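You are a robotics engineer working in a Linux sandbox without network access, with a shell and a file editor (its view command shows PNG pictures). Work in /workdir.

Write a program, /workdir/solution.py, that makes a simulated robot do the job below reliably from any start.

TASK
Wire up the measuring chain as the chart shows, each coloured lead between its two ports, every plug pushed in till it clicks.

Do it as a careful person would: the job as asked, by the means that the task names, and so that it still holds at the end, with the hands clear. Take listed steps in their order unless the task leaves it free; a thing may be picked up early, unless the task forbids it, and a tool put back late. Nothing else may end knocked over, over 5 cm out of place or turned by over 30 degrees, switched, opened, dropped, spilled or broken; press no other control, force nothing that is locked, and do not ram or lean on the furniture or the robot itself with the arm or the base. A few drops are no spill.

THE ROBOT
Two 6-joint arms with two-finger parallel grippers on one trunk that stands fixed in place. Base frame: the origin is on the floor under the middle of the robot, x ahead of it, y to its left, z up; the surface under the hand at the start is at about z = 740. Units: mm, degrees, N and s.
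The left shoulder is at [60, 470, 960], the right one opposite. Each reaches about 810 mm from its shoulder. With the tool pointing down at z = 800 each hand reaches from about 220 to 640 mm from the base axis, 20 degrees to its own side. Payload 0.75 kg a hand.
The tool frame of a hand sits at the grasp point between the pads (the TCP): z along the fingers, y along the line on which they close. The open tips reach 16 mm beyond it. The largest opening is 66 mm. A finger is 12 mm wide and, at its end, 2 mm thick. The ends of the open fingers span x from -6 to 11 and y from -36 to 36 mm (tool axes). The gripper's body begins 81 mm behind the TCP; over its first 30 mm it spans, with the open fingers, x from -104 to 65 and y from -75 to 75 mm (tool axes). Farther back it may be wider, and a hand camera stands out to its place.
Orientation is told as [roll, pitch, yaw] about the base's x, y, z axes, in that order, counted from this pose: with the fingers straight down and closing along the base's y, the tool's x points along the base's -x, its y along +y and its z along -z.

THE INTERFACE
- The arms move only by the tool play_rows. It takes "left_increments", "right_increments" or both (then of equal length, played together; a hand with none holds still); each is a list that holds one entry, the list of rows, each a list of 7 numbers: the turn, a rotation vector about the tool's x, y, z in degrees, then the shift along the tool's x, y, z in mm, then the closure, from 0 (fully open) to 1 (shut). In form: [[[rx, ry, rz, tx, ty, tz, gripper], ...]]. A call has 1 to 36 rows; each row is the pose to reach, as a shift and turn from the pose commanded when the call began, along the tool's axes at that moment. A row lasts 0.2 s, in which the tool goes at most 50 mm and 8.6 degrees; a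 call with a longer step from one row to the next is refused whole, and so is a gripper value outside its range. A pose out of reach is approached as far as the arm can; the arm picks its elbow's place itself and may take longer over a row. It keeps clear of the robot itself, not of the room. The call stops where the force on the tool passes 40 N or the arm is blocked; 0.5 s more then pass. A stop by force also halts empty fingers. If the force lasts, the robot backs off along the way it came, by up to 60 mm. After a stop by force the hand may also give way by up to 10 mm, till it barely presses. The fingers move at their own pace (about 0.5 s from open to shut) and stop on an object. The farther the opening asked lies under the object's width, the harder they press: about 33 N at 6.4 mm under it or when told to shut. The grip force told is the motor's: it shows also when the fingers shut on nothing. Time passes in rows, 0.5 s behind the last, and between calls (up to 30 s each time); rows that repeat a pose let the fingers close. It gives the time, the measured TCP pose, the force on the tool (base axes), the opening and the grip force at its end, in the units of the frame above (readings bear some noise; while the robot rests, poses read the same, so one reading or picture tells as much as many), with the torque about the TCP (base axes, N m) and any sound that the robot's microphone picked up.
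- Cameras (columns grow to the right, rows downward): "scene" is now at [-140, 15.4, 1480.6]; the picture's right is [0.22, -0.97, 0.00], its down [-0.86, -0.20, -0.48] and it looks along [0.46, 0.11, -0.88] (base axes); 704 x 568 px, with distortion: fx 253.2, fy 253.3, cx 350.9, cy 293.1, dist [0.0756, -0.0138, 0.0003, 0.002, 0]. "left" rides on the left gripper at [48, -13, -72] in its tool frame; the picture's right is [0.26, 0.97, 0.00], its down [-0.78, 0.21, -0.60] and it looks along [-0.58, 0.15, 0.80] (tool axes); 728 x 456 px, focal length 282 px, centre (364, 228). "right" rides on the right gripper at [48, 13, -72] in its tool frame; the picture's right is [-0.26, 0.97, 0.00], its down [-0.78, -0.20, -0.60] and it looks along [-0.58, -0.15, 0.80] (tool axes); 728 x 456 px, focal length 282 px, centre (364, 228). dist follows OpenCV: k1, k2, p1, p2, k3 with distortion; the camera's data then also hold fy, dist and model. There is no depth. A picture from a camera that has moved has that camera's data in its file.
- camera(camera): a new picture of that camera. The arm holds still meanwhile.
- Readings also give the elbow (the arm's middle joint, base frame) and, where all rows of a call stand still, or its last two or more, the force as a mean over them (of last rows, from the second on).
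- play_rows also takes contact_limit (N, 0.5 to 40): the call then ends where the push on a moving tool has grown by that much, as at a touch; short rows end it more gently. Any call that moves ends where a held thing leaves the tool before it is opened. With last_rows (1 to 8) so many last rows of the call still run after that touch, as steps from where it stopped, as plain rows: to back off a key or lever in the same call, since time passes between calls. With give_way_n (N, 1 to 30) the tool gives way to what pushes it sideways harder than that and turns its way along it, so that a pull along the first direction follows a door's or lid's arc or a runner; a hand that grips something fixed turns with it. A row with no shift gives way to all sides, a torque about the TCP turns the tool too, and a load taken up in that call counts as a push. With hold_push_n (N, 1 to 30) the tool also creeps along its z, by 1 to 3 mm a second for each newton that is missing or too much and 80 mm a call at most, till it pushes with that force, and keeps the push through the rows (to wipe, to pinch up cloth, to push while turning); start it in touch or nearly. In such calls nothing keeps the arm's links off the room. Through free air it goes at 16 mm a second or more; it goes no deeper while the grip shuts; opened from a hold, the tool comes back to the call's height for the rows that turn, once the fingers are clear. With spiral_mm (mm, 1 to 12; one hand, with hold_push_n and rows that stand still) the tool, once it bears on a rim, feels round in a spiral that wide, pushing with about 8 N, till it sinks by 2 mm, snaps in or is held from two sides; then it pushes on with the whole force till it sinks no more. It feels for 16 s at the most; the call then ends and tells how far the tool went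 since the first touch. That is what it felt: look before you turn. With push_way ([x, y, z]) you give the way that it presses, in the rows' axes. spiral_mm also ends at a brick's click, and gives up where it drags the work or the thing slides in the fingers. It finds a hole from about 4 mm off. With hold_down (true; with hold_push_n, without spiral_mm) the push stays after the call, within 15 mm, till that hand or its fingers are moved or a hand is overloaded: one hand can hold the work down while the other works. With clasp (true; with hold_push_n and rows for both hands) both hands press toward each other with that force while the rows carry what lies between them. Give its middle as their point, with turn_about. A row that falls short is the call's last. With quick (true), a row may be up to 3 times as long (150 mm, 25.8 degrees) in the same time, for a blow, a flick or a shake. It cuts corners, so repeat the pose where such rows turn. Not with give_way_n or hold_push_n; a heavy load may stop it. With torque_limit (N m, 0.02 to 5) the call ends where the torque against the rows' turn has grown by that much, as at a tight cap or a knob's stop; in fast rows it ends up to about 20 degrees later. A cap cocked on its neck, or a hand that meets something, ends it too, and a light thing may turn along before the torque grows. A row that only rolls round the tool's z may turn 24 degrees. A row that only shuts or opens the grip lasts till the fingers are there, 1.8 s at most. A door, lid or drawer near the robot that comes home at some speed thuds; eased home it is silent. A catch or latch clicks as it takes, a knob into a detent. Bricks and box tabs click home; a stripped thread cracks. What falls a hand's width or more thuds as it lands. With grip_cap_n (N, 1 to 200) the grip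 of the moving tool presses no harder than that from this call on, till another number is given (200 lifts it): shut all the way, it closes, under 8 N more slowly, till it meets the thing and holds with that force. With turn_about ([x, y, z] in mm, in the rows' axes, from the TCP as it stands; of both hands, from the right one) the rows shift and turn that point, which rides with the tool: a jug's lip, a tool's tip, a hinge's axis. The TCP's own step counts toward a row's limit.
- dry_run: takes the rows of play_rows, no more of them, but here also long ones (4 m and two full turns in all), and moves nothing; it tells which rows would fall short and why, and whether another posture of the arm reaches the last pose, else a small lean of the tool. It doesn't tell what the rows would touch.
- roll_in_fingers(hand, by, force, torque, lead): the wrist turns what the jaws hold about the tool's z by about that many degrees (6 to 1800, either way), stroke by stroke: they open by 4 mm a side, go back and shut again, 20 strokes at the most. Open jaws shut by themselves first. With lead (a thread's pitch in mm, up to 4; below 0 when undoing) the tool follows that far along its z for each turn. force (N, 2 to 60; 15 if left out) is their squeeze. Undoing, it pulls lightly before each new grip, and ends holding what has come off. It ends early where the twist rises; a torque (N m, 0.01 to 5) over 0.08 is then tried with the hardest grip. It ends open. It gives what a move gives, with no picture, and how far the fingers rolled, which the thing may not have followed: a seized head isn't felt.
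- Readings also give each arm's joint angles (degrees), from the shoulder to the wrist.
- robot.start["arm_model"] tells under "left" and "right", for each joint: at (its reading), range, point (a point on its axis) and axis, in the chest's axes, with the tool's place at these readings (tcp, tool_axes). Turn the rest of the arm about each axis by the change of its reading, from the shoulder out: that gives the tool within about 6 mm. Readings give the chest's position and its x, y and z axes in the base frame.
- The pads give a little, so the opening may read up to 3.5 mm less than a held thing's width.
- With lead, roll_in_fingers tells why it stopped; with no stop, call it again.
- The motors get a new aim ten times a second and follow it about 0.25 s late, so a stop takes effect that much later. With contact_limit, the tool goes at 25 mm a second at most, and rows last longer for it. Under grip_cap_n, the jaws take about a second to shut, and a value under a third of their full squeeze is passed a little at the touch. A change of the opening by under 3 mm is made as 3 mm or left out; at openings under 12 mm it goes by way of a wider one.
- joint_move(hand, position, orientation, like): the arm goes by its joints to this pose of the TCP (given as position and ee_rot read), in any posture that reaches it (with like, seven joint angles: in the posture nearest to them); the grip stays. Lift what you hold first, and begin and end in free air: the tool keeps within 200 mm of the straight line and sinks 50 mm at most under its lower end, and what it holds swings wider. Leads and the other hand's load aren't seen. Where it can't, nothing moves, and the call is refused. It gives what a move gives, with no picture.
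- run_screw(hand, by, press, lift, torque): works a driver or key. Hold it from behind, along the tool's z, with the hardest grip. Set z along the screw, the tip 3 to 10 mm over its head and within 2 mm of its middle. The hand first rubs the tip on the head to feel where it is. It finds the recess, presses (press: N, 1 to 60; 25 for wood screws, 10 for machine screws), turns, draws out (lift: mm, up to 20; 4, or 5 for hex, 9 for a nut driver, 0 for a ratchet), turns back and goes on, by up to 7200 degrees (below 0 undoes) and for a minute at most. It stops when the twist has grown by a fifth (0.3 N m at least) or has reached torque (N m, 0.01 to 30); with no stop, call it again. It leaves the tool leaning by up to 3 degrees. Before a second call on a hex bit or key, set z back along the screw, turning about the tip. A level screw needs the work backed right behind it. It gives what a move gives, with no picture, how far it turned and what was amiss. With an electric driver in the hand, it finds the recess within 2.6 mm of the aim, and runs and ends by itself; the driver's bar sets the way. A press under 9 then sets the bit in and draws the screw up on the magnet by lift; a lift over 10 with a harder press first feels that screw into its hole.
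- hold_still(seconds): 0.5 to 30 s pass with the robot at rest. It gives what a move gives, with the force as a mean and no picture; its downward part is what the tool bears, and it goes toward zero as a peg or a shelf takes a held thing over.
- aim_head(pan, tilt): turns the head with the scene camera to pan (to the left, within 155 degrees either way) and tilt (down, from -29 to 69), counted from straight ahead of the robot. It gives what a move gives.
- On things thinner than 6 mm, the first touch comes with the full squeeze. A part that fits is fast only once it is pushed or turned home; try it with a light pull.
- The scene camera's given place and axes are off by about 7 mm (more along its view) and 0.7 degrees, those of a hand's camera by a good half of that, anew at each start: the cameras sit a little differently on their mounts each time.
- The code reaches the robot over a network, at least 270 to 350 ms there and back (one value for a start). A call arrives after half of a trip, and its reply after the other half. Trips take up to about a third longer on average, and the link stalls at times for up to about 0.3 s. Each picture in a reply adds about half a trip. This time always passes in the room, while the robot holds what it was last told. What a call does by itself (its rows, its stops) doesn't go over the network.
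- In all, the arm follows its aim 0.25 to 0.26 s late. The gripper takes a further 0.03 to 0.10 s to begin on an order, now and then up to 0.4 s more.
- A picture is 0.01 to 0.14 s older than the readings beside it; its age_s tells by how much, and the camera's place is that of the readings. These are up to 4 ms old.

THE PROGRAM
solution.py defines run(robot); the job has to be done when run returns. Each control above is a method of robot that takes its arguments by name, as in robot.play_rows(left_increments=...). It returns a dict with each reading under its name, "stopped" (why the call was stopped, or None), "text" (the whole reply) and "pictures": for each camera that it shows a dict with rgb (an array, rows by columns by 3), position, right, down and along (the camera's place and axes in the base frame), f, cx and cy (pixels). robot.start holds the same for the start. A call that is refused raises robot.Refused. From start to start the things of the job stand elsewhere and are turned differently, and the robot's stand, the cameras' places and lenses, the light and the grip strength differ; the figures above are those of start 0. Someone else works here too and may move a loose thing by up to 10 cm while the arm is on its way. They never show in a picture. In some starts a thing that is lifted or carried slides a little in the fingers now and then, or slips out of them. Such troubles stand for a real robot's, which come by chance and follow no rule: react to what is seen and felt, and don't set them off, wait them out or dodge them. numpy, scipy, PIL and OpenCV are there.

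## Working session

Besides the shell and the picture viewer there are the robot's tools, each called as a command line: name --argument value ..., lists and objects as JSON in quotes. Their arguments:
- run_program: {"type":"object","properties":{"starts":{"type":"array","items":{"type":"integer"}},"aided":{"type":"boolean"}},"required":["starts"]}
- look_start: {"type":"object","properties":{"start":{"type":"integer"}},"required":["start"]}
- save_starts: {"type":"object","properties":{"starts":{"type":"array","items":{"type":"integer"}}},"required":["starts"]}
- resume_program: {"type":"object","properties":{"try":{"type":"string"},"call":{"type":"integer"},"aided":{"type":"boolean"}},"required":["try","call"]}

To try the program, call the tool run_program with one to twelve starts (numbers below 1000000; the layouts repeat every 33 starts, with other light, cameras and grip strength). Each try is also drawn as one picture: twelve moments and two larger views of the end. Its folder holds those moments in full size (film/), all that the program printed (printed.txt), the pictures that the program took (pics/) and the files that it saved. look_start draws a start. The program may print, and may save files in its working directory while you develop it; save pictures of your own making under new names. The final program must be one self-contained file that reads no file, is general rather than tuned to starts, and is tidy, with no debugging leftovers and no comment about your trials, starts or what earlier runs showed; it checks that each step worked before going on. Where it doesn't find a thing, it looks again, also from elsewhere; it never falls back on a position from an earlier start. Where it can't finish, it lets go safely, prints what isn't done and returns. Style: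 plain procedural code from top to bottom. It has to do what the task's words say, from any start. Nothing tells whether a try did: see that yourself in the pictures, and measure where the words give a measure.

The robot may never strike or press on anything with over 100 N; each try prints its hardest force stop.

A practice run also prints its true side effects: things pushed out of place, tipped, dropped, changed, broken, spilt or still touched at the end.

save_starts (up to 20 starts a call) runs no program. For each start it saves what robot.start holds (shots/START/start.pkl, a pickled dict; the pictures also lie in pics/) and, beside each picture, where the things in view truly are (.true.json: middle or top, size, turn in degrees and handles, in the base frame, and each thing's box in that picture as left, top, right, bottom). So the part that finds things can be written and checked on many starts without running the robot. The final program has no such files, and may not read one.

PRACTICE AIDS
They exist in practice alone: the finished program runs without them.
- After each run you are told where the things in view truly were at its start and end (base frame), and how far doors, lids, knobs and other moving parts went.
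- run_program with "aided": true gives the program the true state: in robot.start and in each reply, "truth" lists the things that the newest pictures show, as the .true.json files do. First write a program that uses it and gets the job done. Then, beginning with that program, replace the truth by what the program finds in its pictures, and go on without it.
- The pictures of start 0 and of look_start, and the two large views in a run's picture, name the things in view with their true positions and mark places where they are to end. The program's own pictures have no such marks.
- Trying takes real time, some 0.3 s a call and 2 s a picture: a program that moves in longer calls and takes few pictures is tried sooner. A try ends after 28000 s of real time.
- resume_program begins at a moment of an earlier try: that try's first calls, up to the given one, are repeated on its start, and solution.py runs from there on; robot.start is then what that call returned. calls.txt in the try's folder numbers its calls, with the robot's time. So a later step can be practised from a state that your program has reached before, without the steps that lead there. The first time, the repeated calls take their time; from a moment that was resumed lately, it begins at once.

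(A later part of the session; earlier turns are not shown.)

```bash
cd /workdir && cat src/15_room.py src/20_motion.py src/30_row.py src/35_survey.py
```

```text
# ---------------------------------------------------------------- keeping clear

def frame_points(corners, spacing=14.0):
    """Points along the edges of a solid with eight corners, ordered as nested loops over its three axes."""
    edges = [(i, i | bit) for i in range(8) for bit in (1, 2, 4) if not i & bit]
    return np.concatenate([np.linspace(corners[i], corners[j], int(np.linalg.norm(corners[i] - corners[j]) / spacing) + 2) for i, j in edges])


def block_points(xs, ys, zs):
    return frame_points(np.array([[x, y, z] for x in xs for y in ys for z in zs], float))


FINGER_POINTS = np.concatenate([frame_points(FINGER[i:i + 8], 10.0) for i in (0, 4, 8)])
PALM_POINTS = np.concatenate([block_points((-31, 21), (-76, 76), (-110, -78)), block_points((-104, -30), (-22, 22), (-125, -84)),
                              block_points((-124, -60), (-22, 22), (-142, -100)), block_points((20, 65), (-26, 26), (-104, -76)),
                              block_points((-38, 38), (-42, 42), (-215, -110))])
STAND_EDGE, STAND_TOP = 160.0, 834.0


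def finger_points(opening):
    points = FINGER_POINTS + [0, opening / 2, 0]
    return np.concatenate([points, points * [1, -1, 1]])


def room_distance(points):
    """Distance of each point from the instruments, the plugs in them, the chart and the robot's stand."""
    local = to_row(points)
    number = np.clip(np.round(2.5 - local[..., 1] / BOX_PITCH), 0, 5).astype(int)
    distance = np.hypot(np.maximum(points[..., 0] - STAND_EDGE, 0), np.maximum(points[..., 2] - STAND_TOP, 0))
    for index in (number, np.maximum(number - 1, 0), np.minimum(number + 1, 5)):
        gaps = [-local[..., 0], np.abs(local[..., 1] - (2.5 - index) * BOX_PITCH) - BOX_WIDTH / 2, local[..., 2] - np.array(list(BOXES.values()))[index]]
        distance = np.minimum(distance, np.linalg.norm(np.maximum(gaps, 0), axis=0))
    for port in state["seated"]:
        offset = local - PORTS[port]
        offset[..., 0] = np.minimum(offset[..., 0] + 42, 0)
        distance = np.minimum(distance, np.linalg.norm(offset, axis=-1) - 8)
    return np.minimum(distance, 190 - local[..., 0])


def clearance(hand, joints, opening):
    """Least distance of the hand and the forearm from the fixed things; the fingers may come down to the table."""
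    place, axes = corrected(hand, joints)
    palm = PALM_POINTS @ axes.T + place
    fingers = finger_points(opening) @ axes.T + place
    elbow = shoulder(hand) + UPPER_ARM * (turn(2, joints[0]) @ turn(1, joints[1]))[:, 2]
    forearm = np.linspace(place - HAND_LENGTH * axes[:, 2], elbow, 8)
    place, axes = forward(hand, joints)
    believed = np.concatenate([PALM_POINTS, finger_points(FULL_OPENING)]) @ axes.T + place
    guard = np.maximum(believed[:, 0] - STAND_EDGE, believed[:, 2] - STAND_TOP).min() - 10
    return min(room_distance(np.concatenate([palm, fingers])).min(), palm[:, 2].min() - TABLE_Z - 20, room_distance(forearm).min() - 45, guard)


# ---------------------------------------------------------------- moving
# A pose is [x, y, z, yaw, lean, roll] of the true tool.

LAG_RISING = np.array([0.28, 0.36, 0.45, 0.0, 0.0, 0.0])
LAG_FALLING = np.array([-0.24, -0.70, -0.32, 0.0, 0.0, 0.0])
JOINT_LOW = np.array([-150.0, -88.0, 16.0, -160.0, 16.0, -171.0])
JOINT_HIGH = np.array([150.0, 79.0, 163.0, 160.0, 122.0, 171.0])


def pose_joints(hand, pose):
    return motor_angles(hand, pose[:3], tool_axes(*pose[3:]))


def present_pose(hand):
    place, axes = true_pose(hand)
    yaw, roll, pitch = Rotation.from_matrix(axes @ tool_axes(0, 0)).as_euler("ZXY", degrees=True)
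    return np.array([*place, yaw + 360 * np.round((state["goal"][hand][3] - yaw) / 360), -pitch, roll])


def reachable(hand, pose, spare=0.0):
    q = pose_joints(hand, pose)
    return bool(np.all(q > JOINT_LOW + spare) and np.all(q < JOINT_HIGH - spare))


def play(hand, aims, closure=None, **options):
    """Send motor poses as rows; returns why the robot did not play them all, or None."""
    if closure is not None:
        state["closure"][hand] = closure
    for first in range(0, len(aims), 36):
        place, axes = state["aim"][hand]
        part = aims[first:first + 36]
        rows = [[*map(float, to_rotvec(axes.T @ a)), *map(float, axes.T @ (p - place)), float(state["closure"][hand])] for p, a in part]
        reply = call("play_rows", **{hand + "_increments": [rows]}, **options)
        state["aim"][hand] = part[-1]
        short = "out of reach" in reply["text"]
        if short or reply["stopped"]:
            state["aim"][hand] = read_pose(hand)
            if not reply["stopped"]:
                with suppress(state["robot"].Refused):
                    call("joint_move", hand=hand, position=reply[hand + "_position"], orientation=reply[hand + "_ee_rot"], like=reply[hand + "_joint angles"])
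            state["goal"][hand] = present_pose(hand)
            return reply["stopped"] or "out of reach"
    return None


def straight_path(hand, poses, step, swing):
    """Joint angles along straight lines through the poses."""
    path = []
    for a, b in zip(poses, poses[1:]):
        count = int(np.ceil(max(np.linalg.norm(b[:3] - a[:3]) / step, np.sum(np.abs(b[3:] - a[3:])) / swing, 1)))
        path += [pose_joints(hand, a + (b - a) * k / count) for k in range(1, count + 1)]
    return path


def joint_path(hand, poses, step, swing):
    """Joint angles that change evenly from pose to pose."""
    path = []
    for a, b in zip(poses, poses[1:]):
        start, end = pose_joints(hand, a), pose_joints(hand, b)
        count = int(np.ceil(max(np.linalg.norm(b[:3] - a[:3]) / step, np.max(np.abs(end - start)) / swing, 1)))
        path += [start + (end - start) * k / count for k in range(1, count + 1)]
    return path


def play_joints(hand, path, rest=2, closure=None, **options):
    """Send joint angles as aims, with rows in between where a step is too long for one."""
    aims = [state["aim"][hand]]
    for joints in path:
        (start, start_axes), (place, axes) = aims[-1], forward(hand, joints)
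        rotvec = to_rotvec(start_axes.T @ axes)
        count = int(np.ceil(max(np.linalg.norm(place - start) / 48, np.linalg.norm(rotvec) / 8.3, 1)))
        aims += [(start + (place - start) * k / count, start_axes @ from_rotvec(rotvec * k / count)) for k in range(1, count + 1)]
    return play(hand, aims[1:] + aims[-1:] * rest, closure, **options)


def aimed_joints(hand):
    return inverse(hand, *state["aim"][hand])


def follow(hand, path, **options):
    """Go along joint angles, each joint aiming ahead by what friction holds it back."""
    follower = read_joints(hand)
    lag = np.clip(aimed_joints(hand) - follower, 1.6 * LAG_FALLING, 1.6 * LAG_RISING)
    aims = []
    for joints in path:
        lag = np.where(joints - follower > 0.06, np.maximum(lag, LAG_RISING), np.where(joints - follower < -0.06, np.minimum(lag, LAG_FALLING), lag))
        follower = np.where(np.abs(joints - follower) > 0.06, joints, follower)
        aims.append(joints + lag)
    return play_joints(hand, aims, **options)


def move(hand, *poses, step=30.0, swing=7.0, route=straight_path, **options):
    poses = [state["goal"][hand]] + [np.array(pose, float) for pose in poses]
    state["goal"][hand] = poses[-1]
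    return follow(hand, route(hand, poses, step, swing), **options)


def run_in(hand, start, end, point, tolerance):
    """Run from start to end until a point of the tool arrives on that line; returns how far the joints have to aim ahead."""
    first, last = pose_joints(hand, start), pose_joints(hand, end)
    way = unit(end[:3] - start[:3])
    lag = np.where(last > first, LAG_RISING, LAG_FALLING)
    slack = np.where(last > first, LAG_FALLING, LAG_RISING) - lag
    state["goal"][hand] = end
    for _ in range(4):
        back = np.linspace(aimed_joints(hand), first + lag + slack, 5)[1:]
        if play_joints(hand, [*back, back[-1], *(np.linspace(first, last, 7)[1:] + lag)]):
            return None
        place, axes = true_pose(hand)
        miss = place + axes @ point - end[:3] - tool_axes(*end[3:]) @ point
        lag = lag + 0.7 * (last - read_joints(hand))
        if np.linalg.norm(np.cross(miss, way)) < tolerance and abs(miss @ way) < 2:
            break
    return lag


def is_clear(hand, poses, opening, margin, route=straight_path):
    """Whether the arm can go through the poses in one posture, keeping that margin from the fixed things."""
    if not all(reachable(hand, pose, 2) for pose in poses):
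        return False
    path = np.array([pose_joints(hand, poses[0])] + route(hand, poses, 25, 10))
    if np.any(path < JOINT_LOW) or np.any(path > JOINT_HIGH) or np.any(np.abs(np.diff(path, axis=0)) > 30):
        return False
    return all(clearance(hand, joints, opening) > margin for joints in path)


def raised(pose, height):
    return pose + [0, 0, height, 0, 0, 0]


def travel(hand, pose, **options):
    """Take the empty hand to a pose well above the table, if need be by way of a higher one."""
    start = state["goal"][hand]
    ways = [[pose]] + [[row_pose(-170, y * SIDE[hand] - state["row"][1], 230, yaw, 10), pose] for y in (200, 350) for yaw in (0, pose[3])]
    for margin in (25, 10, 0):
        for way in ways:
            low = min(forward(hand, joints)[0][2] for joints in joint_path(hand, [start] + way, 40, 15))
            if low > min(start[2], pose[2]) - 30 and is_clear(hand, [start] + way, FULL_OPENING / 2, margin, joint_path):
                return move(hand, *way, route=joint_path, step=40, **options)
    return move(hand, *ways[1], route=joint_path, **options)


def set_grip(hand, opening):
    return play(hand, [state["aim"][hand]] * 2, 1 - opening / FULL_OPENING)


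def row_pose(x, y, z, yaw, lean, roll=0.0):
    return np.array([*from_row([x, y, z]), yaw + state["row"][2], lean, roll])


def parking_pose(hand):
    return np.array([270.0, 440.0 * SIDE[hand], 1010.0, -20.0 * SIDE[hand], 10.0, 0.0])


# ---------------------------------------------------------------- the instruments and their ports

def hue_map(rgb, hue, width):
    """How well each pixel shows a strong colour of this hue, from 0 to 1."""
    hsv = cv2.cvtColor(rgb.astype(np.float32) / 255, cv2.COLOR_RGB2HSV)
    off = np.abs((hsv[..., 0] - hue + 180) % 360 - 180)
    return (np.clip(2 - 2 * off / width, 0, 1) * np.clip(hsv[..., 1] * 5 - 1.5, 0, 1) * (hsv[..., 2] > 0.08)).astype(np.float32)


def find_row(view):
    """Rough pose of the row from its orange and teal boxes in a scene view, and how well they fit."""
    maps = {"pulse limiter": hue_map(view["rgb"], 24, 18), "preamplifier": hue_map(view["rgb"], 187, 22)}
    across = np.linspace(-54, 54, 7)
    inside = np.array([[0, y, z] for y in across for z in (5, 12, 20, 75)] + [[x, y, 82] for y in across for x in (30, 55)])
    outside = np.array([[-x, y, 0] for y in across for x in (5, 12, 20, 40)] + [[0, y, z] for y in (-76, -66, 66, 76) for z in (5, 20, 40)])
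    best, fit = np.array([520.0, 0.0, 0.0]), 0.0
    for reach, step, yaws in ((200, 8, (-12, -6, 0, 6, 12)), (12, 1.5, (-3, 0, 3))):
        span = np.arange(-reach, reach + 1, step)
        shifts = np.array([[x, y, 0.0] for x in span for y in span])
        start, fit = best, -np.inf
        for yaw in yaws:
            score = -0.01 * abs(start[2] + yaw)
            for name, colour in maps.items():
                for points, weight in ((inside, 0.5), (outside, -0.5)):
                    placed = from_row(points + [0, BOX_Y[name], 0], start + [0, 0, yaw]) + shifts[:, None]
                    score = score + weight * sample(colour, project(view, placed)).mean(axis=1)
            if score.max() > fit:
                best, fit = start + shifts[score.argmax()] + [0, 0, yaw], score.max()
    return best, fit


def ring_response(patch, scale):
    """How much the surroundings of each pixel of a square-on patch look like a port's rings and dot."""
    smooth = cv2.GaussianBlur(np.log(patch.astype(np.float32) + 25), (0, 0), 0.3 * scale)
    slope = (cv2.Sobel(smooth, -1, 1, 0) + 1j * cv2.Sobel(smooth, -1, 0, 1)) * scale / 8
    strength = np.sum(np.abs(slope) ** 2, axis=2)
    field = np.sum(slope ** 2, axis=2) / (strength + 0.05 * np.sqrt(strength) + 0.002)
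    span = np.arange(-int(13 * scale), int(13 * scale) + 1) / scale
    offset = span[None, :] + 1j * span[:, None]
    parts = []
    for radii in ((3.3,), (7.5, 10.5)):
        weight = sum(np.exp(-0.5 * ((np.abs(offset) - r) / 0.7) ** 2) for r in radii)
        kernel = weight / weight.sum() * np.exp(2j * np.angle(offset))
        parts.append(cv2.filter2D(field.real.astype(np.float32), -1, kernel.real) + cv2.filter2D(field.imag.astype(np.float32), -1, kernel.imag))
    return np.sqrt(np.maximum(parts[0], 0) * np.maximum(parts[1], 0))


def find_rings(view, centre, half_width, half_height, scale):
    """Ports in a window on the front faces, as points of the row's frame, best first."""
    y, z = np.meshgrid(np.arange(-half_width, half_width, 1 / scale), np.arange(-half_height, half_height, 1 / scale))
    grid = centre + np.dstack([0 * y, y, z])
    response = ring_response(sample(view["rgb"], project(view, from_row(grid))), scale)
    peaks = (response == cv2.dilate(response, np.ones((15, 15)))) & (response > 0.27)
    margin = int(10 * scale)
    found = []
    for i, j in np.argwhere(peaks[margin:-margin, margin:-margin]) + margin:
        shift = [(a - c) / (2 * (a - 2 * b + c) - 1e-9) for a, b, c in (response[i, j - 1:j + 2], response[i - 1:i + 2, j])]
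        found.append((response[i, j], grid[i, j] + np.array([0, *shift]) / scale))
    return [point for _, point in sorted(found, key=lambda item: -item[0])]


def ports_in_sight(view):
    place = to_row(camera_pose(view)[0])
    pixels = project(view, from_row(PORTS))
    inside = np.all((pixels > 15) & (pixels < np.array(view["rgb"].shape[1::-1]) - 15), axis=1)
    distance = np.linalg.norm(PORTS - place, axis=1)
    return np.flatnonzero(inside & (distance < 380) & (-place[0] > 0.5 * distance))


def add_sighting(view, pairs):
    if pairs:
        numbers, points = zip(*pairs)
        state["sightings"].append({"camera": view["camera"], "joints": view["joints"], "f": view["f"], "dist": None, "centre": view["centre"],
                                   "ports": np.array(numbers), "pixels": project(view, from_row(points))})
    return len(pairs)


def sight_ports_roughly(view):
    """Match the rings in a view with the ports while the arm's offsets are still unknown."""
    rings = np.array(find_rings(view, np.array([0, to_row(camera_pose(view)[0])[1], PORT_HEIGHT]), 260, 80, 2.0)[:12]).reshape(-1, 3)
    seen, model = rings[:, 1] + 1j * rings[:, 2], PORTS[:, 1] + 1j * PORTS[:, 2]
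    best, best_score = [], 2.0
    for a, b in ((a, b) for a in seen for b in seen if b.real < a.real - 40):
        for i in np.flatnonzero(np.abs(model - a) < 65):
            for j in np.flatnonzero(np.abs(model[:] - b) < 65):
                gain = (model[j] - model[i]) / (b - a)
                if abs(gain - 1) > 0.25:
                    continue
                miss = np.abs((model[i] + gain * (seen - a))[:, None] - model)
                score = np.sum(np.maximum(1 - (miss.min(axis=1) / 5) ** 2, 0)) - abs(gain - 1)
                if score > best_score:
                    best_score, best = score, [(row.argmin(), ring) for row, ring in zip(miss, rings) if row.min() < 5]
    return add_sighting(view, best)


def sight_ports(view, reach):
    """Measure the ports of a view, each within reach of where it is expected."""
    pairs = []
    for number in ports_in_sight(view):
        pairs += [(number, ring) for ring in find_rings(view, PORTS[number], reach + 12, reach + 12, 3.0)[:1]]
    return add_sighting(view, pairs)


ERROR_SPREAD = np.array([1.2, 0.6, 0.6, 3.5, 1.5, 3.5, 2.0, 2.0, 2.0, 0.3, 0.3, 0.3, 3.0, 3.0, 3.0])


def calibrate():
    """Fit the row's pose, the joints' offsets and the cameras' mounts to all sightings; returns the typical miss in pixels."""
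    def misses(x):
        errors = dict(zip(HANDS, (x[3:18], x[18:])))
        return np.concatenate([np.zeros((0, 2))] + [project(s, from_row(PORTS[s["ports"]], x[:3]), camera_pose(s, errors[s["camera"]])) - s["pixels"]
                                                    for s in state["sightings"]])

    def residuals(x, weights):
        return np.concatenate([(misses(x) * weights).ravel(), (x[:3] - state["rough row"]) / [12, 12, 2], x[3:] / np.tile(ERROR_SPREAD, 2)])

    x = np.concatenate([state["row"]] + [state["errors"][hand] for hand in HANDS])
    for tolerance in (20.0, 3.0, 1.0):
        weights = 2 / np.sqrt(1 + np.sum(misses(x) ** 2, axis=1, keepdims=True) / tolerance ** 2)
        x = least_squares(residuals, x, args=(weights,), method="lm", max_nfev=60).x
    state["row"], state["errors"] = x[:3], dict(zip(HANDS, (x[3:18], x[18:])))
    return float(np.median(np.linalg.norm(misses(x), axis=1)))


# Views for the left hand (the right one's are mirrored): distance from the faces, y, height, yaw, lean, roll.
FIRST_VIEWS = [(150, 300, 130, -10, 50, 0), (140, 200, 170, 10, 35, 0), (150, 120, 110, -10, 50, 0)]
SURVEY_VIEWS = [(150, 125, 80, -60, 15, 20), (120, 100, 110, -30, 0, 20), (65, 100, 110, -15, 45, 0), (70, 125, 65, 45, 15, -20),
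                (150, 200, 170, 60, 45, 20), (120, 225, 140, 45, 0, 0), (65, 275, 110, 30, 45, 20), (70, 300, 65, -30, 15, 20),
                (120, 275, 140, -30, 45, -20), (65, 375, 140, 0, 30, 0)]


def survey_pose(hand, distance, y, height, yaw, lean, roll):
    side = SIDE[hand]
    pose = row_pose(-distance, side * y - state["row"][1], height, side * yaw, lean, side * roll)
    while not reachable(hand, pose, 4) and abs(pose[1]) < 450:
        pose[1] += 15 * side
    return pose


def find_instruments():
    for pan, tilt in ((0, 50), (15, 42), (-15, 58)):
        call("aim_head", pan=pan, tilt=tilt)
        row, fit = find_row(look("scene"))
        if fit > 0.5:
            state["row"] = state["rough row"] = row
            return True
    return False


def survey(hand):
    """Learn where this hand and its camera truly are from pictures of the ports; tells whether that worked."""
    views = []
    for numbers in FIRST_VIEWS:
        move(hand, survey_pose(hand, *numbers), route=joint_path, rest=3)
        views.append(look(hand))
    known = list(state["sightings"])
    if sum(sight_ports_roughly(view) > 0 for view in views) < 2:
        move(hand, parking_pose(hand), route=joint_path)
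        return False
    calibrate()
    for numbers in SURVEY_VIEWS:
        move(hand, survey_pose(hand, *numbers), route=joint_path, rest=3)
        views.append(look(hand))
        sight_ports(views[-1], 12)
        calibrate()
    state["sightings"] = known
    count = sum(sight_ports(view, 3) for view in views)
    miss = calibrate()
    move(hand, parking_pose(hand), route=joint_path)
    return count >= 20 and miss < 0.8
```

```bash
cd /workdir && cat src/40_plugs.py src/45_table.py
```

```text
# ---------------------------------------------------------------- seeing plugs
# A plug is [x, y, z, yaw, pitch]: the middle of its coloured body and the way its pin points.

HUES = {"red": (2, 17), "yellow": (50, 20), "green": (132, 42), "blue": (220, 26), "white": None}
BODY_RADIUS, SLEEVE_RADIUS, CONE_RADII, CORD_RADIUS = 7.4, 6.9, (3.1, 5.0), 3.0
CONE_END, BODY_HALF, SLEEVE_END, PIN_END = -18.9, 8.7, 21.2, 29.2


def heading(plug):
    return turn(2, plug[3]) @ turn(1, -plug[4]) @ [1.0, 0, 0]


def make_plug(place, way):
    return np.array([*place, np.degrees(np.arctan2(way[1], way[0])), np.degrees(np.arcsin(np.clip(way[2], -1, 1)))])


def past_fingers(view, margin=2.0, sides=(1, -1)):
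    """1 for the pixels that the camera's own fingers leave free."""
    mask = np.ones(view["rgb"].shape[:2], np.float32)
    for side in sides:
        for piece in (FINGER[:8], FINGER[4:12]):
            grown = piece + margin * np.sign(piece - piece.mean(axis=0))
            corners = (grown + [0, view["opening"] / 2, 0]) * [1, side, 1]
            pixels = project(view, corners, camera_on_tool(view["camera"]))
            cv2.fillConvexPoly(mask, cv2.convexHull(np.clip(pixels, -3000, 3000).astype(np.int32)), 0)
    return mask


def open_table(view):
    """Pixels that show the table in front of the row, or what lies on it."""
    if "table" not in view:
        x, y = np.meshgrid(np.arange(TABLE_EDGE, -2, 6), np.arange(-540.0, 560, 6))
        points = from_row(np.dstack([x, y, 0 * x]))
        mask = np.zeros(view["rgb"].shape[:2], np.uint8)
        pixels = project(view, points)
        quads = np.stack([pixels[:-1, :-1], pixels[1:, :-1], pixels[1:, 1:], pixels[:-1, 1:]], axis=2).reshape(-1, 4, 2)
        for quad in quads[np.all(np.abs(quads - view["centre"]) < 600, axis=(1, 2))]:
            cv2.fillConvexPoly(mask, quad.round().astype(np.int32), 1)
        view["table"] = mask * past_fingers(view)
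    return view["table"]


def balanced(view):
    """The picture, scaled so that the table is grey with the value 1."""
    if "balanced" not in view:
        pixels = view["rgb"][open_table(view) > 0]
        if len(pixels) > 3000:
            state["grey"][view["camera"]] = np.median(pixels, axis=0) + 1.0
        view["balanced"] = (view["rgb"] / state["grey"].get(view["camera"], np.full(3, 90.0))).astype(np.float32)
    return view["balanced"]


def colour_strength(image, colour):
    """Rises with the share of the lead's colour in a pixel of a balanced picture."""
    red, green, blue = cv2.split(image)
    high, low = np.maximum(np.maximum(red, green), blue), np.minimum(np.minimum(red, green), blue)
    if HUES[colour] is None:
        return np.maximum(low - 1.5 * (high - low), 0)
    hue, width = HUES[colour]
    off = np.abs((cv2.cvtColor(image, cv2.COLOR_RGB2HSV)[..., 0] - hue + 180) % 360 - 180)
    return (high - low) * np.clip(2.5 - 2.5 * off / width, 0, 1)


def colour_share(top, colour):
    """From 0 to 1: whether each valid pixel of a balanced image shows the lead."""
    red, green, blue = cv2.split(top["image"])
    brightness = cv2.max(cv2.max(red, green), blue)
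    strength = colour_strength(top["image"], colour)
    if HUES[colour] is not None:
        share = (strength / (brightness + 0.15) - 0.22) / 0.2
    else:
        ground = cv2.medianBlur(np.clip(np.where(top["valid"], brightness, 1) * 80, 0, 255).astype(np.uint8), 37) / np.float32(80)
        share = (strength / np.maximum(ground, 0.6) - 1.25) / 0.35
    return (np.clip(share, 0, 1) * top["valid"]).astype(np.float32)


def top_view(view, corner, size, height=BODY_RADIUS):
    """A view laid flat over the table at 1 mm a pixel: balanced colours, where they are valid and how far they were from the camera."""
    x, y = np.meshgrid(np.arange(size[0]) + corner[0], np.arange(size[1]) + corner[1])
    points = np.dstack([x, y, 0 * x + TABLE_Z + height])
    pixels = project(view, points)
    sight = points - camera_pose(view)[0]
    distance = np.linalg.norm(sight, axis=-1)
    before_row = to_row(points - height * sight / sight[..., 2:])[..., 0] < -3
    valid = (sample(past_fingers(view), pixels) > 0.99) & (-sight[..., 2] > 0.5 * distance) & before_row
    return {"corner": np.array(corner, float), "height": height, "image": sample(balanced(view), pixels), "valid": valid,
            "distance": np.where(valid, distance, np.inf)}


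def plug_templates(yaw):
    """Weights on a top view: for the colour of body and cone and its lack round them, and for the sleeve's place."""
    x, y = np.meshgrid(np.arange(-30.0, 31), np.arange(-30.0, 31))
    along = x * np.cos(np.radians(yaw)) + y * np.sin(np.radians(yaw))
    aside = np.abs(y * np.cos(np.radians(yaw)) - x * np.sin(np.radians(yaw)))
    body, cone, flanks, sleeve = [(part / part.sum()).astype(np.float32) for part in (
        (np.abs(along) < 7.5) & (aside < 6.5), (along < -9) & (along > -25) & (aside < 2.5),
        ((np.abs(along) < 10) & (aside > 10.5) & (aside < 14)) | ((along < -14) & (along > -25) & (aside > 7.5) & (aside < 12)),
        (along > 12.5) & (along < 25) & (aside < 7))]
    return body + 0.5 * cone - 0.6 * flanks - 0.5 * sleeve, sleeve


PLUG_TEMPLATES = {yaw: plug_templates(yaw) for yaw in range(0, 360, 10)}


def spot_plugs(top, share):
    """Places where a lead's share of a top view has the shape of a plug, as (score, plug), best first."""
    seen = top["valid"].astype(np.float32)
    thick = cv2.blur(share, (11, 11)) * (cv2.blur(seen, (21, 21)) > 0.85)
    share, seen = np.pad(share, 40), np.pad(seen, 40)
    found = []
    while thick.max() > 0.78 and len(found) < 8:
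        i, j = np.unravel_index(thick.argmax(), thick.shape)
        cv2.circle(thick, (int(j), int(i)), 13, 0, -1)
        scores = np.array([cv2.matchTemplate(share[i:i + 81, j:j + 81], shape, cv2.TM_CCORR) - 0.7
                           + 0.2 * cv2.matchTemplate(seen[i:i + 81, j:j + 81], sleeve, cv2.TM_CCORR) for shape, sleeve in PLUG_TEMPLATES.values()])
        number, k, m = np.unravel_index(scores.argmax(), scores.shape)
        found.append((float(scores.max()), np.array([*(top["corner"] + [j + m - 10, i + k - 10]), TABLE_Z + top["height"], list(PLUG_TEMPLATES)[number], 0])))
    return distinct([item for item in found if item[0] > 0.5])


def distinct(found):
    """Of (score, plug) pairs, the best at each place."""
    kept = []
    for score, plug in sorted(found, key=lambda item: -item[0]):
        if all(np.linalg.norm(plug[:2] - other[:2]) > 13 for _, other in kept):
            kept.append((score, plug))
    return kept


def outline_rows(from_behind):
    """The edges that a plug shows: place along it, radius, angle round it, whether an arc, whether a colour ends there."""
    rows = [(s, BODY_RADIUS, side * 86, 0, 1) for s in (-7, -4.2, -1.4, 1.4, 4.2, 7) for side in (1, -1)]
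    rows += [(BODY_HALF, BODY_RADIUS, angle, 1, 1) for angle in np.linspace(-60, 60, 9)]
    rows += [(s, np.interp(s, (CONE_END, -BODY_HALF), CONE_RADII), side * 100, 0, 1) for s in (-15.5, -17) for side in (1, -1)]
    if from_behind:
        rows += [(-BODY_HALF, BODY_RADIUS, side * angle, 1, 1) for angle in (98, 107, 116) for side in (1, -1)]
        rows += [(s, radius, angle, 1, 0) for s, radius in ((-BODY_HALF, BODY_RADIUS), (SLEEVE_END, SLEEVE_RADIUS)) for angle in np.linspace(-54, 54, 7)]
    else:
        rows += [(-BODY_HALF, BODY_RADIUS, side * angle, 1, 1) for angle in (55, 70) for side in (1, -1)]
    return np.array(rows).T[:, :, None]


def outline(plug, eye, rows):
    """Points on these edges as seen from eye, and points a little further along the edges."""
    way = heading(plug)
    near = unit(eye - plug[:3] - way * ((eye - plug[:3]) @ way))
    s, radius, angle, arc, _ = rows
    out = np.cos(np.radians(angle)) * near + np.sin(np.radians(angle)) * np.cross(way, near)
    points = plug[:3] + s * way + radius * out
    return points, points + 0.3 * np.where(arc > 0, np.cross(way, out), way)


def edge_matches(view, colour, plug, rows, reach):
    """Where the picture shows the outline's edges: normals, offsets along these, which were found, which are in sight."""
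    pose = camera_pose(view)
    pixels, ahead = (project(view, points, pose) for points in outline(plug, pose[0], rows))
    tangents = unit(ahead - pixels)
    normals = tangents[:, ::-1] * [1, -1]
    inner = project(view, plug[:3] + np.where(rows[3] > 0, 0, rows[0]) * heading(plug), pose)
    normals *= np.sign(np.sum(normals * (pixels - inner), axis=1, keepdims=True))
    span = max(reach * view["f"] / np.linalg.norm(pose[0] - plug[:3]), 1.5)
    steps = np.arange(-span - 3, span + 3.01, 0.25)
    lines = pixels[:, None] + steps[:, None] * normals[:, None]
    colours = sum(sample(balanced(view), lines + k * tangents[:, None]) for k in (-1, 0, 1)) / 3
    profile = cv2.GaussianBlur(colour_strength(colours, colour), (0, 1), 2.5)
    shades = cv2.GaussianBlur(np.log(colours + 0.2), (0, 1), 2.5)
    coloured = rows[4] > 0
    fall = np.where(coloured, profile[:, :-8] - profile[:, 8:], np.linalg.norm(shades[:, :-8] - shades[:, 8:], axis=2))[:, 8:-8]
    best = np.argmax(fall * (1 - 0.4 * (steps[12:-12] / span) ** 2), axis=1)
    index = np.arange(len(best))
    inside, outside = profile[index, best + 2], profile[index, best + 22]
    clear = np.where(coloured[:, 0], inside - outside > 0.3 * inside + 0.08, (fall[index, best] > 0.08) & (reach < 2.5))
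    clear &= (best > 0) & (best < fall.shape[1] - 1)
    place, axes = corrected(view["camera"], view["joints"])
    across = np.array([pose[0] - place, plug[:3] - place]) @ axes[:, 1]
    sides = [side for side in (1, -1) if np.max(side * across + [0, BODY_RADIUS]) > view["opening"] / 2 + 3]
    in_sight = sample(past_fingers(view, 0.0, sides), pixels - normals) > 0.5
    return normals, np.sum(normals * pixels, axis=1) + steps[best + 12], clear & in_sight, in_sight


def fit_plug(view, colour, plug, prior, reaches=(3.5, 2.0, 1.2, 0.8)):
    """Refine a plug by its outline; prior gives further residuals. Returns it with the share of its coloured edges that fit."""
    pose = camera_pose(view)
    rows = outline_rows(unit(plug[:3] - pose[0]) @ heading(plug) > 0.5)

    def misses(x):
        return np.sum(project(view, outline(x, pose[0], rows)[0], pose) * normals, axis=1) - offsets

    for reach in reaches:
        normals, offsets, found, in_sight = edge_matches(view, colour, plug, rows, reach)
        weights = found * 1.0
        for _ in range(2):
            plug = least_squares(lambda x: np.concatenate([misses(x) * weights / 0.7, prior(x)]), plug, method="lm", max_nfev=20).x
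            weights = found / np.sqrt(1 + (misses(plug) / max(0.7, 0.6 * reach)) ** 2)
    coloured = rows[4, :, 0] > 0
    return plug, float(np.sum(found & coloured & (np.abs(misses(plug)) < 1.3)) / max(np.sum(in_sight & coloured), 15))


def closeness(view, colour, plug):
    """From 0 to 1: how exactly a plug's outline lies on the edges in a view."""
    pose = camera_pose(view)
    rows = outline_rows(unit(plug[:3] - pose[0]) @ heading(plug) > 0.5)
    normals, offsets, found, in_sight = edge_matches(view, colour, plug, rows, 0.8)
    misses = np.sum(project(view, outline(plug, pose[0], rows)[0], pose) * normals, axis=1) - offsets
    return np.sum(found * np.maximum(1 - (misses / 1.5) ** 2, 0)) / max(in_sight.sum(), 15)


def is_raised(target, radius):
    """Whether a plug or a cord is held up off the table."""
    return target[2] > TABLE_Z + radius + 5


def lying(plug):
    """Prior for a plug that rests on the table, or less surely on cords above it."""
    height, spread = (plug[2], 3.5) if is_raised(plug, BODY_RADIUS) else (TABLE_Z + BODY_RADIUS, 1.0)
    return lambda x: (x - [*plug[:2], height, plug[3], 0]) / [8, 8, 1.5 * spread, 15, 3 * spread]


def held_edges():
    """The edges that a plug in the fingers shows to the camera behind it, in the form of outline_rows."""
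    sides = [(s, BODY_RADIUS, 86) for s in (-6, -2, 2, 6)] + [(s, SLEEVE_RADIUS, 86) for s in (13, 18)]
    sides += [(s, np.interp(s, (CONE_END, -BODY_HALF), CONE_RADII), 105) for s in (-14, -15.5, -17)]
    arcs = [(SLEEVE_END, SLEEVE_RADIUS, 66, 10), (BODY_HALF, BODY_RADIUS, 66, 10), (-BODY_HALF, BODY_RADIUS, 120, 15),
            (-BODY_HALF, CONE_RADII[1], 70, 6), (CONE_END, CONE_RADII[0], 70, 6)]
    rows = [(s, radius, side * angle, 0, 0) for s, radius, angle in sides for side in (1, -1)]
    rows += [(s, radius, angle, 1, 0) for s, radius, span, count in arcs for angle in np.linspace(-span, span, count)]
    return np.array(rows).T[:, :, None]


def edge_field(view, blur):
    """For each pixel, the strength of its edge and its doubled direction, whichever side is brighter."""
    smooth = cv2.GaussianBlur(np.log(view["rgb"].astype(np.float32) + 20), (0, 0), blur)
    slope = (cv2.Sobel(smooth, -1, 1, 0) + 1j * cv2.Sobel(smooth, -1, 0, 1)) * blur / 8
    strength = np.linalg.norm(slope, axis=2)
    field = np.sum(slope ** 2, axis=2) / (strength * (strength + 0.05) + 1e-4)
    return np.dstack([field.real, field.imag]).astype(np.float32)


# Blur, then reach and step of the search along the tool's x, y and z, in pitch and in yaw.
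HOLD_SEARCH = [(1.5, [(8, 0.5), (0, 1), (6, 0.5), (30, 3), (0, 1)]), (0.9, [(0.6, 0.2), (0.6, 0.3), (0.6, 0.2), (3, 1), (1.5, 0.75)]),
               (0.9, [(0.4, 0.1), (0.2, 0.1), (0.4, 0.1), (2, 0.5), (0.5, 0.5)])]
PITCH_BIAS = 1.4


def refit_hold(view, held):
    """How a plug sits in the fingers now, as its middle and heading in tool axes, or None if it is not seen there."""
    eye, rows = camera_on_tool(view["camera"]), held_edges()
    free = past_fingers(view, 0.0, [np.sign(eye[0][1])])[..., None]
    change = np.zeros(5)
    for blur, spans in HOLD_SEARCH:
        field = edge_field(view, blur) * free
        *moves, pitches, yaws = [middle + np.arange(-reach, reach + 1e-6, step) for middle, (reach, step) in zip(change, spans)]
        shifts = np.array(np.meshgrid(*moves)).reshape(3, -1).T
        options = []
        for pitch, yaw in ((pitch, yaw) for pitch in pitches for yaw in yaws):
            way = turn(1, pitch) @ unit(held[1] * [1, 0, 1] + [0, np.radians(yaw), 0])
            points, ahead = outline(make_plug(held[0] + change[:3], way), eye[0], rows)
            doubled = (unit(project(view, ahead, eye) - project(view, points, eye)) @ [1, 1j]) ** 2
            edges = sample(field, project(view, points + (shifts - change[:3])[:, None], eye))
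            scores = -np.mean(edges[..., 0] * doubled.real + edges[..., 1] * doubled.imag, axis=1)
            scores -= 1e-3 * (np.sum((shifts / [2.5, 0.5, 2.5]) ** 2, axis=1) + (pitch / 8) ** 2 + yaw ** 2)
            options.append((scores.max(), np.array([*shifts[scores.argmax()], pitch, yaw]), way))
        score, change, way = max(options, key=lambda option: option[0])
    return (held[0] + change[:3], turn(1, PITCH_BIAS) @ way) if score > 0.22 else None
# ---------------------------------------------------------------- mapping the table

SCAN_VIEWS = [(155, 70, 240, -20, 2, -4), (220, 243, 318, -15, -2, -4), (110, 413, 281, 4, -3, 6)]
MAP_SIZE = (290, 1140)


def seated_plug(port):
    return np.array([*from_row(PORTS[port] - [SLEEVE_END, 0, 0]), state["row"][2], 0.0])


def open_ports(colour):
    return [port for port in LEAD_PORTS[colour] if port not in state["seated"]]


def seen_in_port(views, colour, port):
    """How clearly, from 0 to 1, the views show this lead's cone and cord coming out of a port."""
    corner = seated_plug(port)[:2] - [70, 30]
    points = from_row(PORTS[port] + [[x, y, 0] for x in range(-45, -32, 3) for y in (-1, 0, 1)])[:, :2] - corner
    shifts = np.array([[x, y] for x in (0, -3) for y in (-2, 0, 2)])
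    shares = [colour_share(top_view(view, corner, (70, 61), PORT_HEIGHT), colour) for view in views]
    return max(sample(share, points + shifts[:, None]).mean(axis=1).max() for share in shares)


def loose_plugs(view, top, share, colour):
    """The plugs of a colour that lie on the table in a view, as (score, plug, the camera's place)."""
    eye = camera_pose(view)[0]
    found = []
    for score, plug in spot_plugs(top, share):
        in_port = any(np.linalg.norm(np.cross(seated_plug(port)[:3] - eye, unit(plug[:3] - eye))) < 14
                      for port in LEAD_PORTS[colour] if port in state["seated"])
        if not in_port:
            plug, fit = fit_plug(view, colour, plug, lying(plug), (3.0, 1.5))
            denied = sum(old.get("unseen", False) and np.linalg.norm(old["target"][:2] - plug[:2]) < 8 for old in state["failures"])
            found.append((score + fit - np.linalg.norm(plug[:3] - eye) / 3000 - 0.2 * denied, plug, eye))
    return found


def triangulated(sightings):
    """As (score, plug), with each plug raised along its line of sight where the other views show that it is above the table."""
    found = []
    for score, plug, eye in sightings:
        sight = (eye - plug[:3]) / (eye[2] - plug[2])
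        rises = []
        for _, other, other_eye in sightings:
            other_sight = (other_eye - other[:3]) / (other_eye[2] - other[2])
            gap, closing = other[:3] + (plug[2] - other[2]) * other_sight - plug[:3], sight - other_sight
            if np.linalg.norm(closing) > 0.25 and heading(plug) @ heading(other) > 0.6:
                rise = gap @ closing / (closing @ closing)
                if -8 < rise < 60 and np.linalg.norm(gap - rise * closing) < 5:
                    rises.append(rise)
        rise = np.median(rises) if rises and min(rises) > 5 else 0.0
        found.append((score + 0.1 * bool(rises), plug + [*rise * sight, 0, 0]))
    return found


def map_table(views):
    """Where each lead lies, and its loose plugs, best first."""
    corner = state["row"][:2] - [MAP_SIZE[0] - 8, MAP_SIZE[1] / 2]
    nearest = np.full(MAP_SIZE[::-1], np.inf)
    shares = {colour: np.zeros(MAP_SIZE[::-1], np.float32) for colour in CHART}
    found = {colour: [] for colour in CHART}
    for view in views:
        middle = int(np.clip(camera_pose(view)[0][1] - corner[1], 300, MAP_SIZE[1] - 300))
        rows = slice(middle - 300, middle + 300)
        top = top_view(view, corner + [0, rows.start], (MAP_SIZE[0], 600))
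        better = top["distance"] < nearest[rows]
        nearest[rows][better] = top["distance"][better]
        for colour in CHART:
            share = colour_share(top, colour)
            shares[colour][rows][better] = share[better]
            if open_ports(colour):
                found[colour] += loose_plugs(view, top, share, colour)
    plugs = {colour: [(score, plug) for score, plug in distinct(triangulated(found[colour])) if score > 1.25][:2] for colour in CHART}
    sleeves = np.zeros(MAP_SIZE[::-1], np.float32)
    for _, plug in sum(plugs.values(), []):
        ends = [tuple(np.round(plug[:2] + s * heading(plug)[:2] - corner).astype(int).tolist()) for s in (BODY_HALF, SLEEVE_END - 4)]
        cv2.line(sleeves, *ends, 1.0, 14)
    taken = np.max([sleeves, *shares.values()], axis=0)
    return {"corner": corner, "shares": shares, "plugs": plugs, "taken": taken, "views": views,
            "space": cv2.distanceTransform((cv2.blur(taken, (3, 3)) < 0.6).astype(np.uint8), cv2.DIST_L2, 3)}


def on_map(table, image, points):
    return sample(image, np.asarray(points)[..., :2] - table["corner"])


def scan(aside=0.0):
    """Picture the whole table with both hands, which end out of each other's way."""
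    views = []
    for hand in sorted(HANDS, key=lambda hand: state["goal"][hand][1] * SIDE[hand]):
        for distance, y, *rest in SCAN_VIEWS:
            travel(hand, survey_pose(hand, distance, y + aside, *rest), closure=0.0, rest=3)
            views.append(look(hand))
    return views


def lead_picture(view, colour):
    """For each pixel of a view: how well it shows this lead over the table, and whether it could."""
    if colour not in view:
        valid = open_table(view)
        view[colour] = np.dstack([cv2.GaussianBlur(colour_share({"image": balanced(view), "valid": valid > 0}, colour), (0, 0), 1.2), valid])
    return view[colour]


CORD_STEP, LONGEST_CORD = 6.0, 660.0
CORD_BENDS = np.array([[yaw, pitch] for yaw in (-24, -14, -6, 0, 6, 14, 24) for pitch in (-9, 0, 9)], float)


def trace_cord(table, colour, start):
    """Points [x, y, z, yaw, pitch] along a cord in space, from a point on it, as far as the views agree on it."""
    poses = [camera_pose(view) for view in table["views"]]
    paths, scores = np.array([[start + [0, 0, 0, yaw, 0]] for yaw in (-15, 0, 15)]), np.zeros(3)
    best, best_score = [], 0.0
    while paths.shape[1] * CORD_STEP < LONGEST_CORD and scores.max() > best_score - 1.6:
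        angles = np.clip(paths[:, -1, None, 3:] + CORD_BENDS, [-np.inf, -36], [np.inf, 36])
        yaw, pitch = np.radians(angles).transpose(2, 0, 1)
        points = paths[:, -1, None, :3] + CORD_STEP * np.dstack([np.cos(yaw) * np.cos(pitch), np.sin(yaw) * np.cos(pitch), np.sin(pitch)])
        angles[..., 1] *= points[..., 2] > TABLE_Z + CORD_RADIUS
        points[..., 2] = np.maximum(points[..., 2], TABLE_Z + CORD_RADIUS)
        shown = sum(sample(lead_picture(view, colour), project(view, points, pose)) * (300 / np.linalg.norm(points - pose[0], axis=2, keepdims=True)) ** 2
                    for view, pose in zip(table["views"], poses))
        aloft = np.interp(points[..., 2] - TABLE_Z, (3, 15, 60, 90), (0, 0.06, 0.12, 1))
        gains = (shown[..., 0] / (shown[..., 1] + 0.02)) ** 1.5 - 0.3 - aloft - np.sum((CORD_BENDS / [70, 50]) ** 2, axis=1)
        totals, steps = (scores[:, None] + gains).ravel(), np.dstack([points, angles]).reshape(-1, 5)
        order = np.argsort(-totals)
        kept = order[np.sort(np.unique(np.round(steps[order] / [2, 2, 2, 12, 12]), axis=0, return_index=True)[1])[:120]]
        paths, scores = np.concatenate([paths[kept // len(CORD_BENDS)], steps[kept, None]], axis=1), totals[kept]
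        if scores[0] > best_score:
            best, best_score = list(paths[0, 1:]), scores[0]
            if to_row(best[-1][:3])[0] < TABLE_EDGE + 6 and np.cos(np.radians(best[-1][3])) < -0.5:
                break
    return best


def reverse(point):
    return point * [1, 1, 1, 1, -1] + [0, 0, 0, 180, 0]


def cord_of(table, colour, plug):
    """The cord that leads away from a plug."""
    return trace_cord(table, colour, reverse(plug) + [*CONE_END * heading(plug), 0, 0])
```

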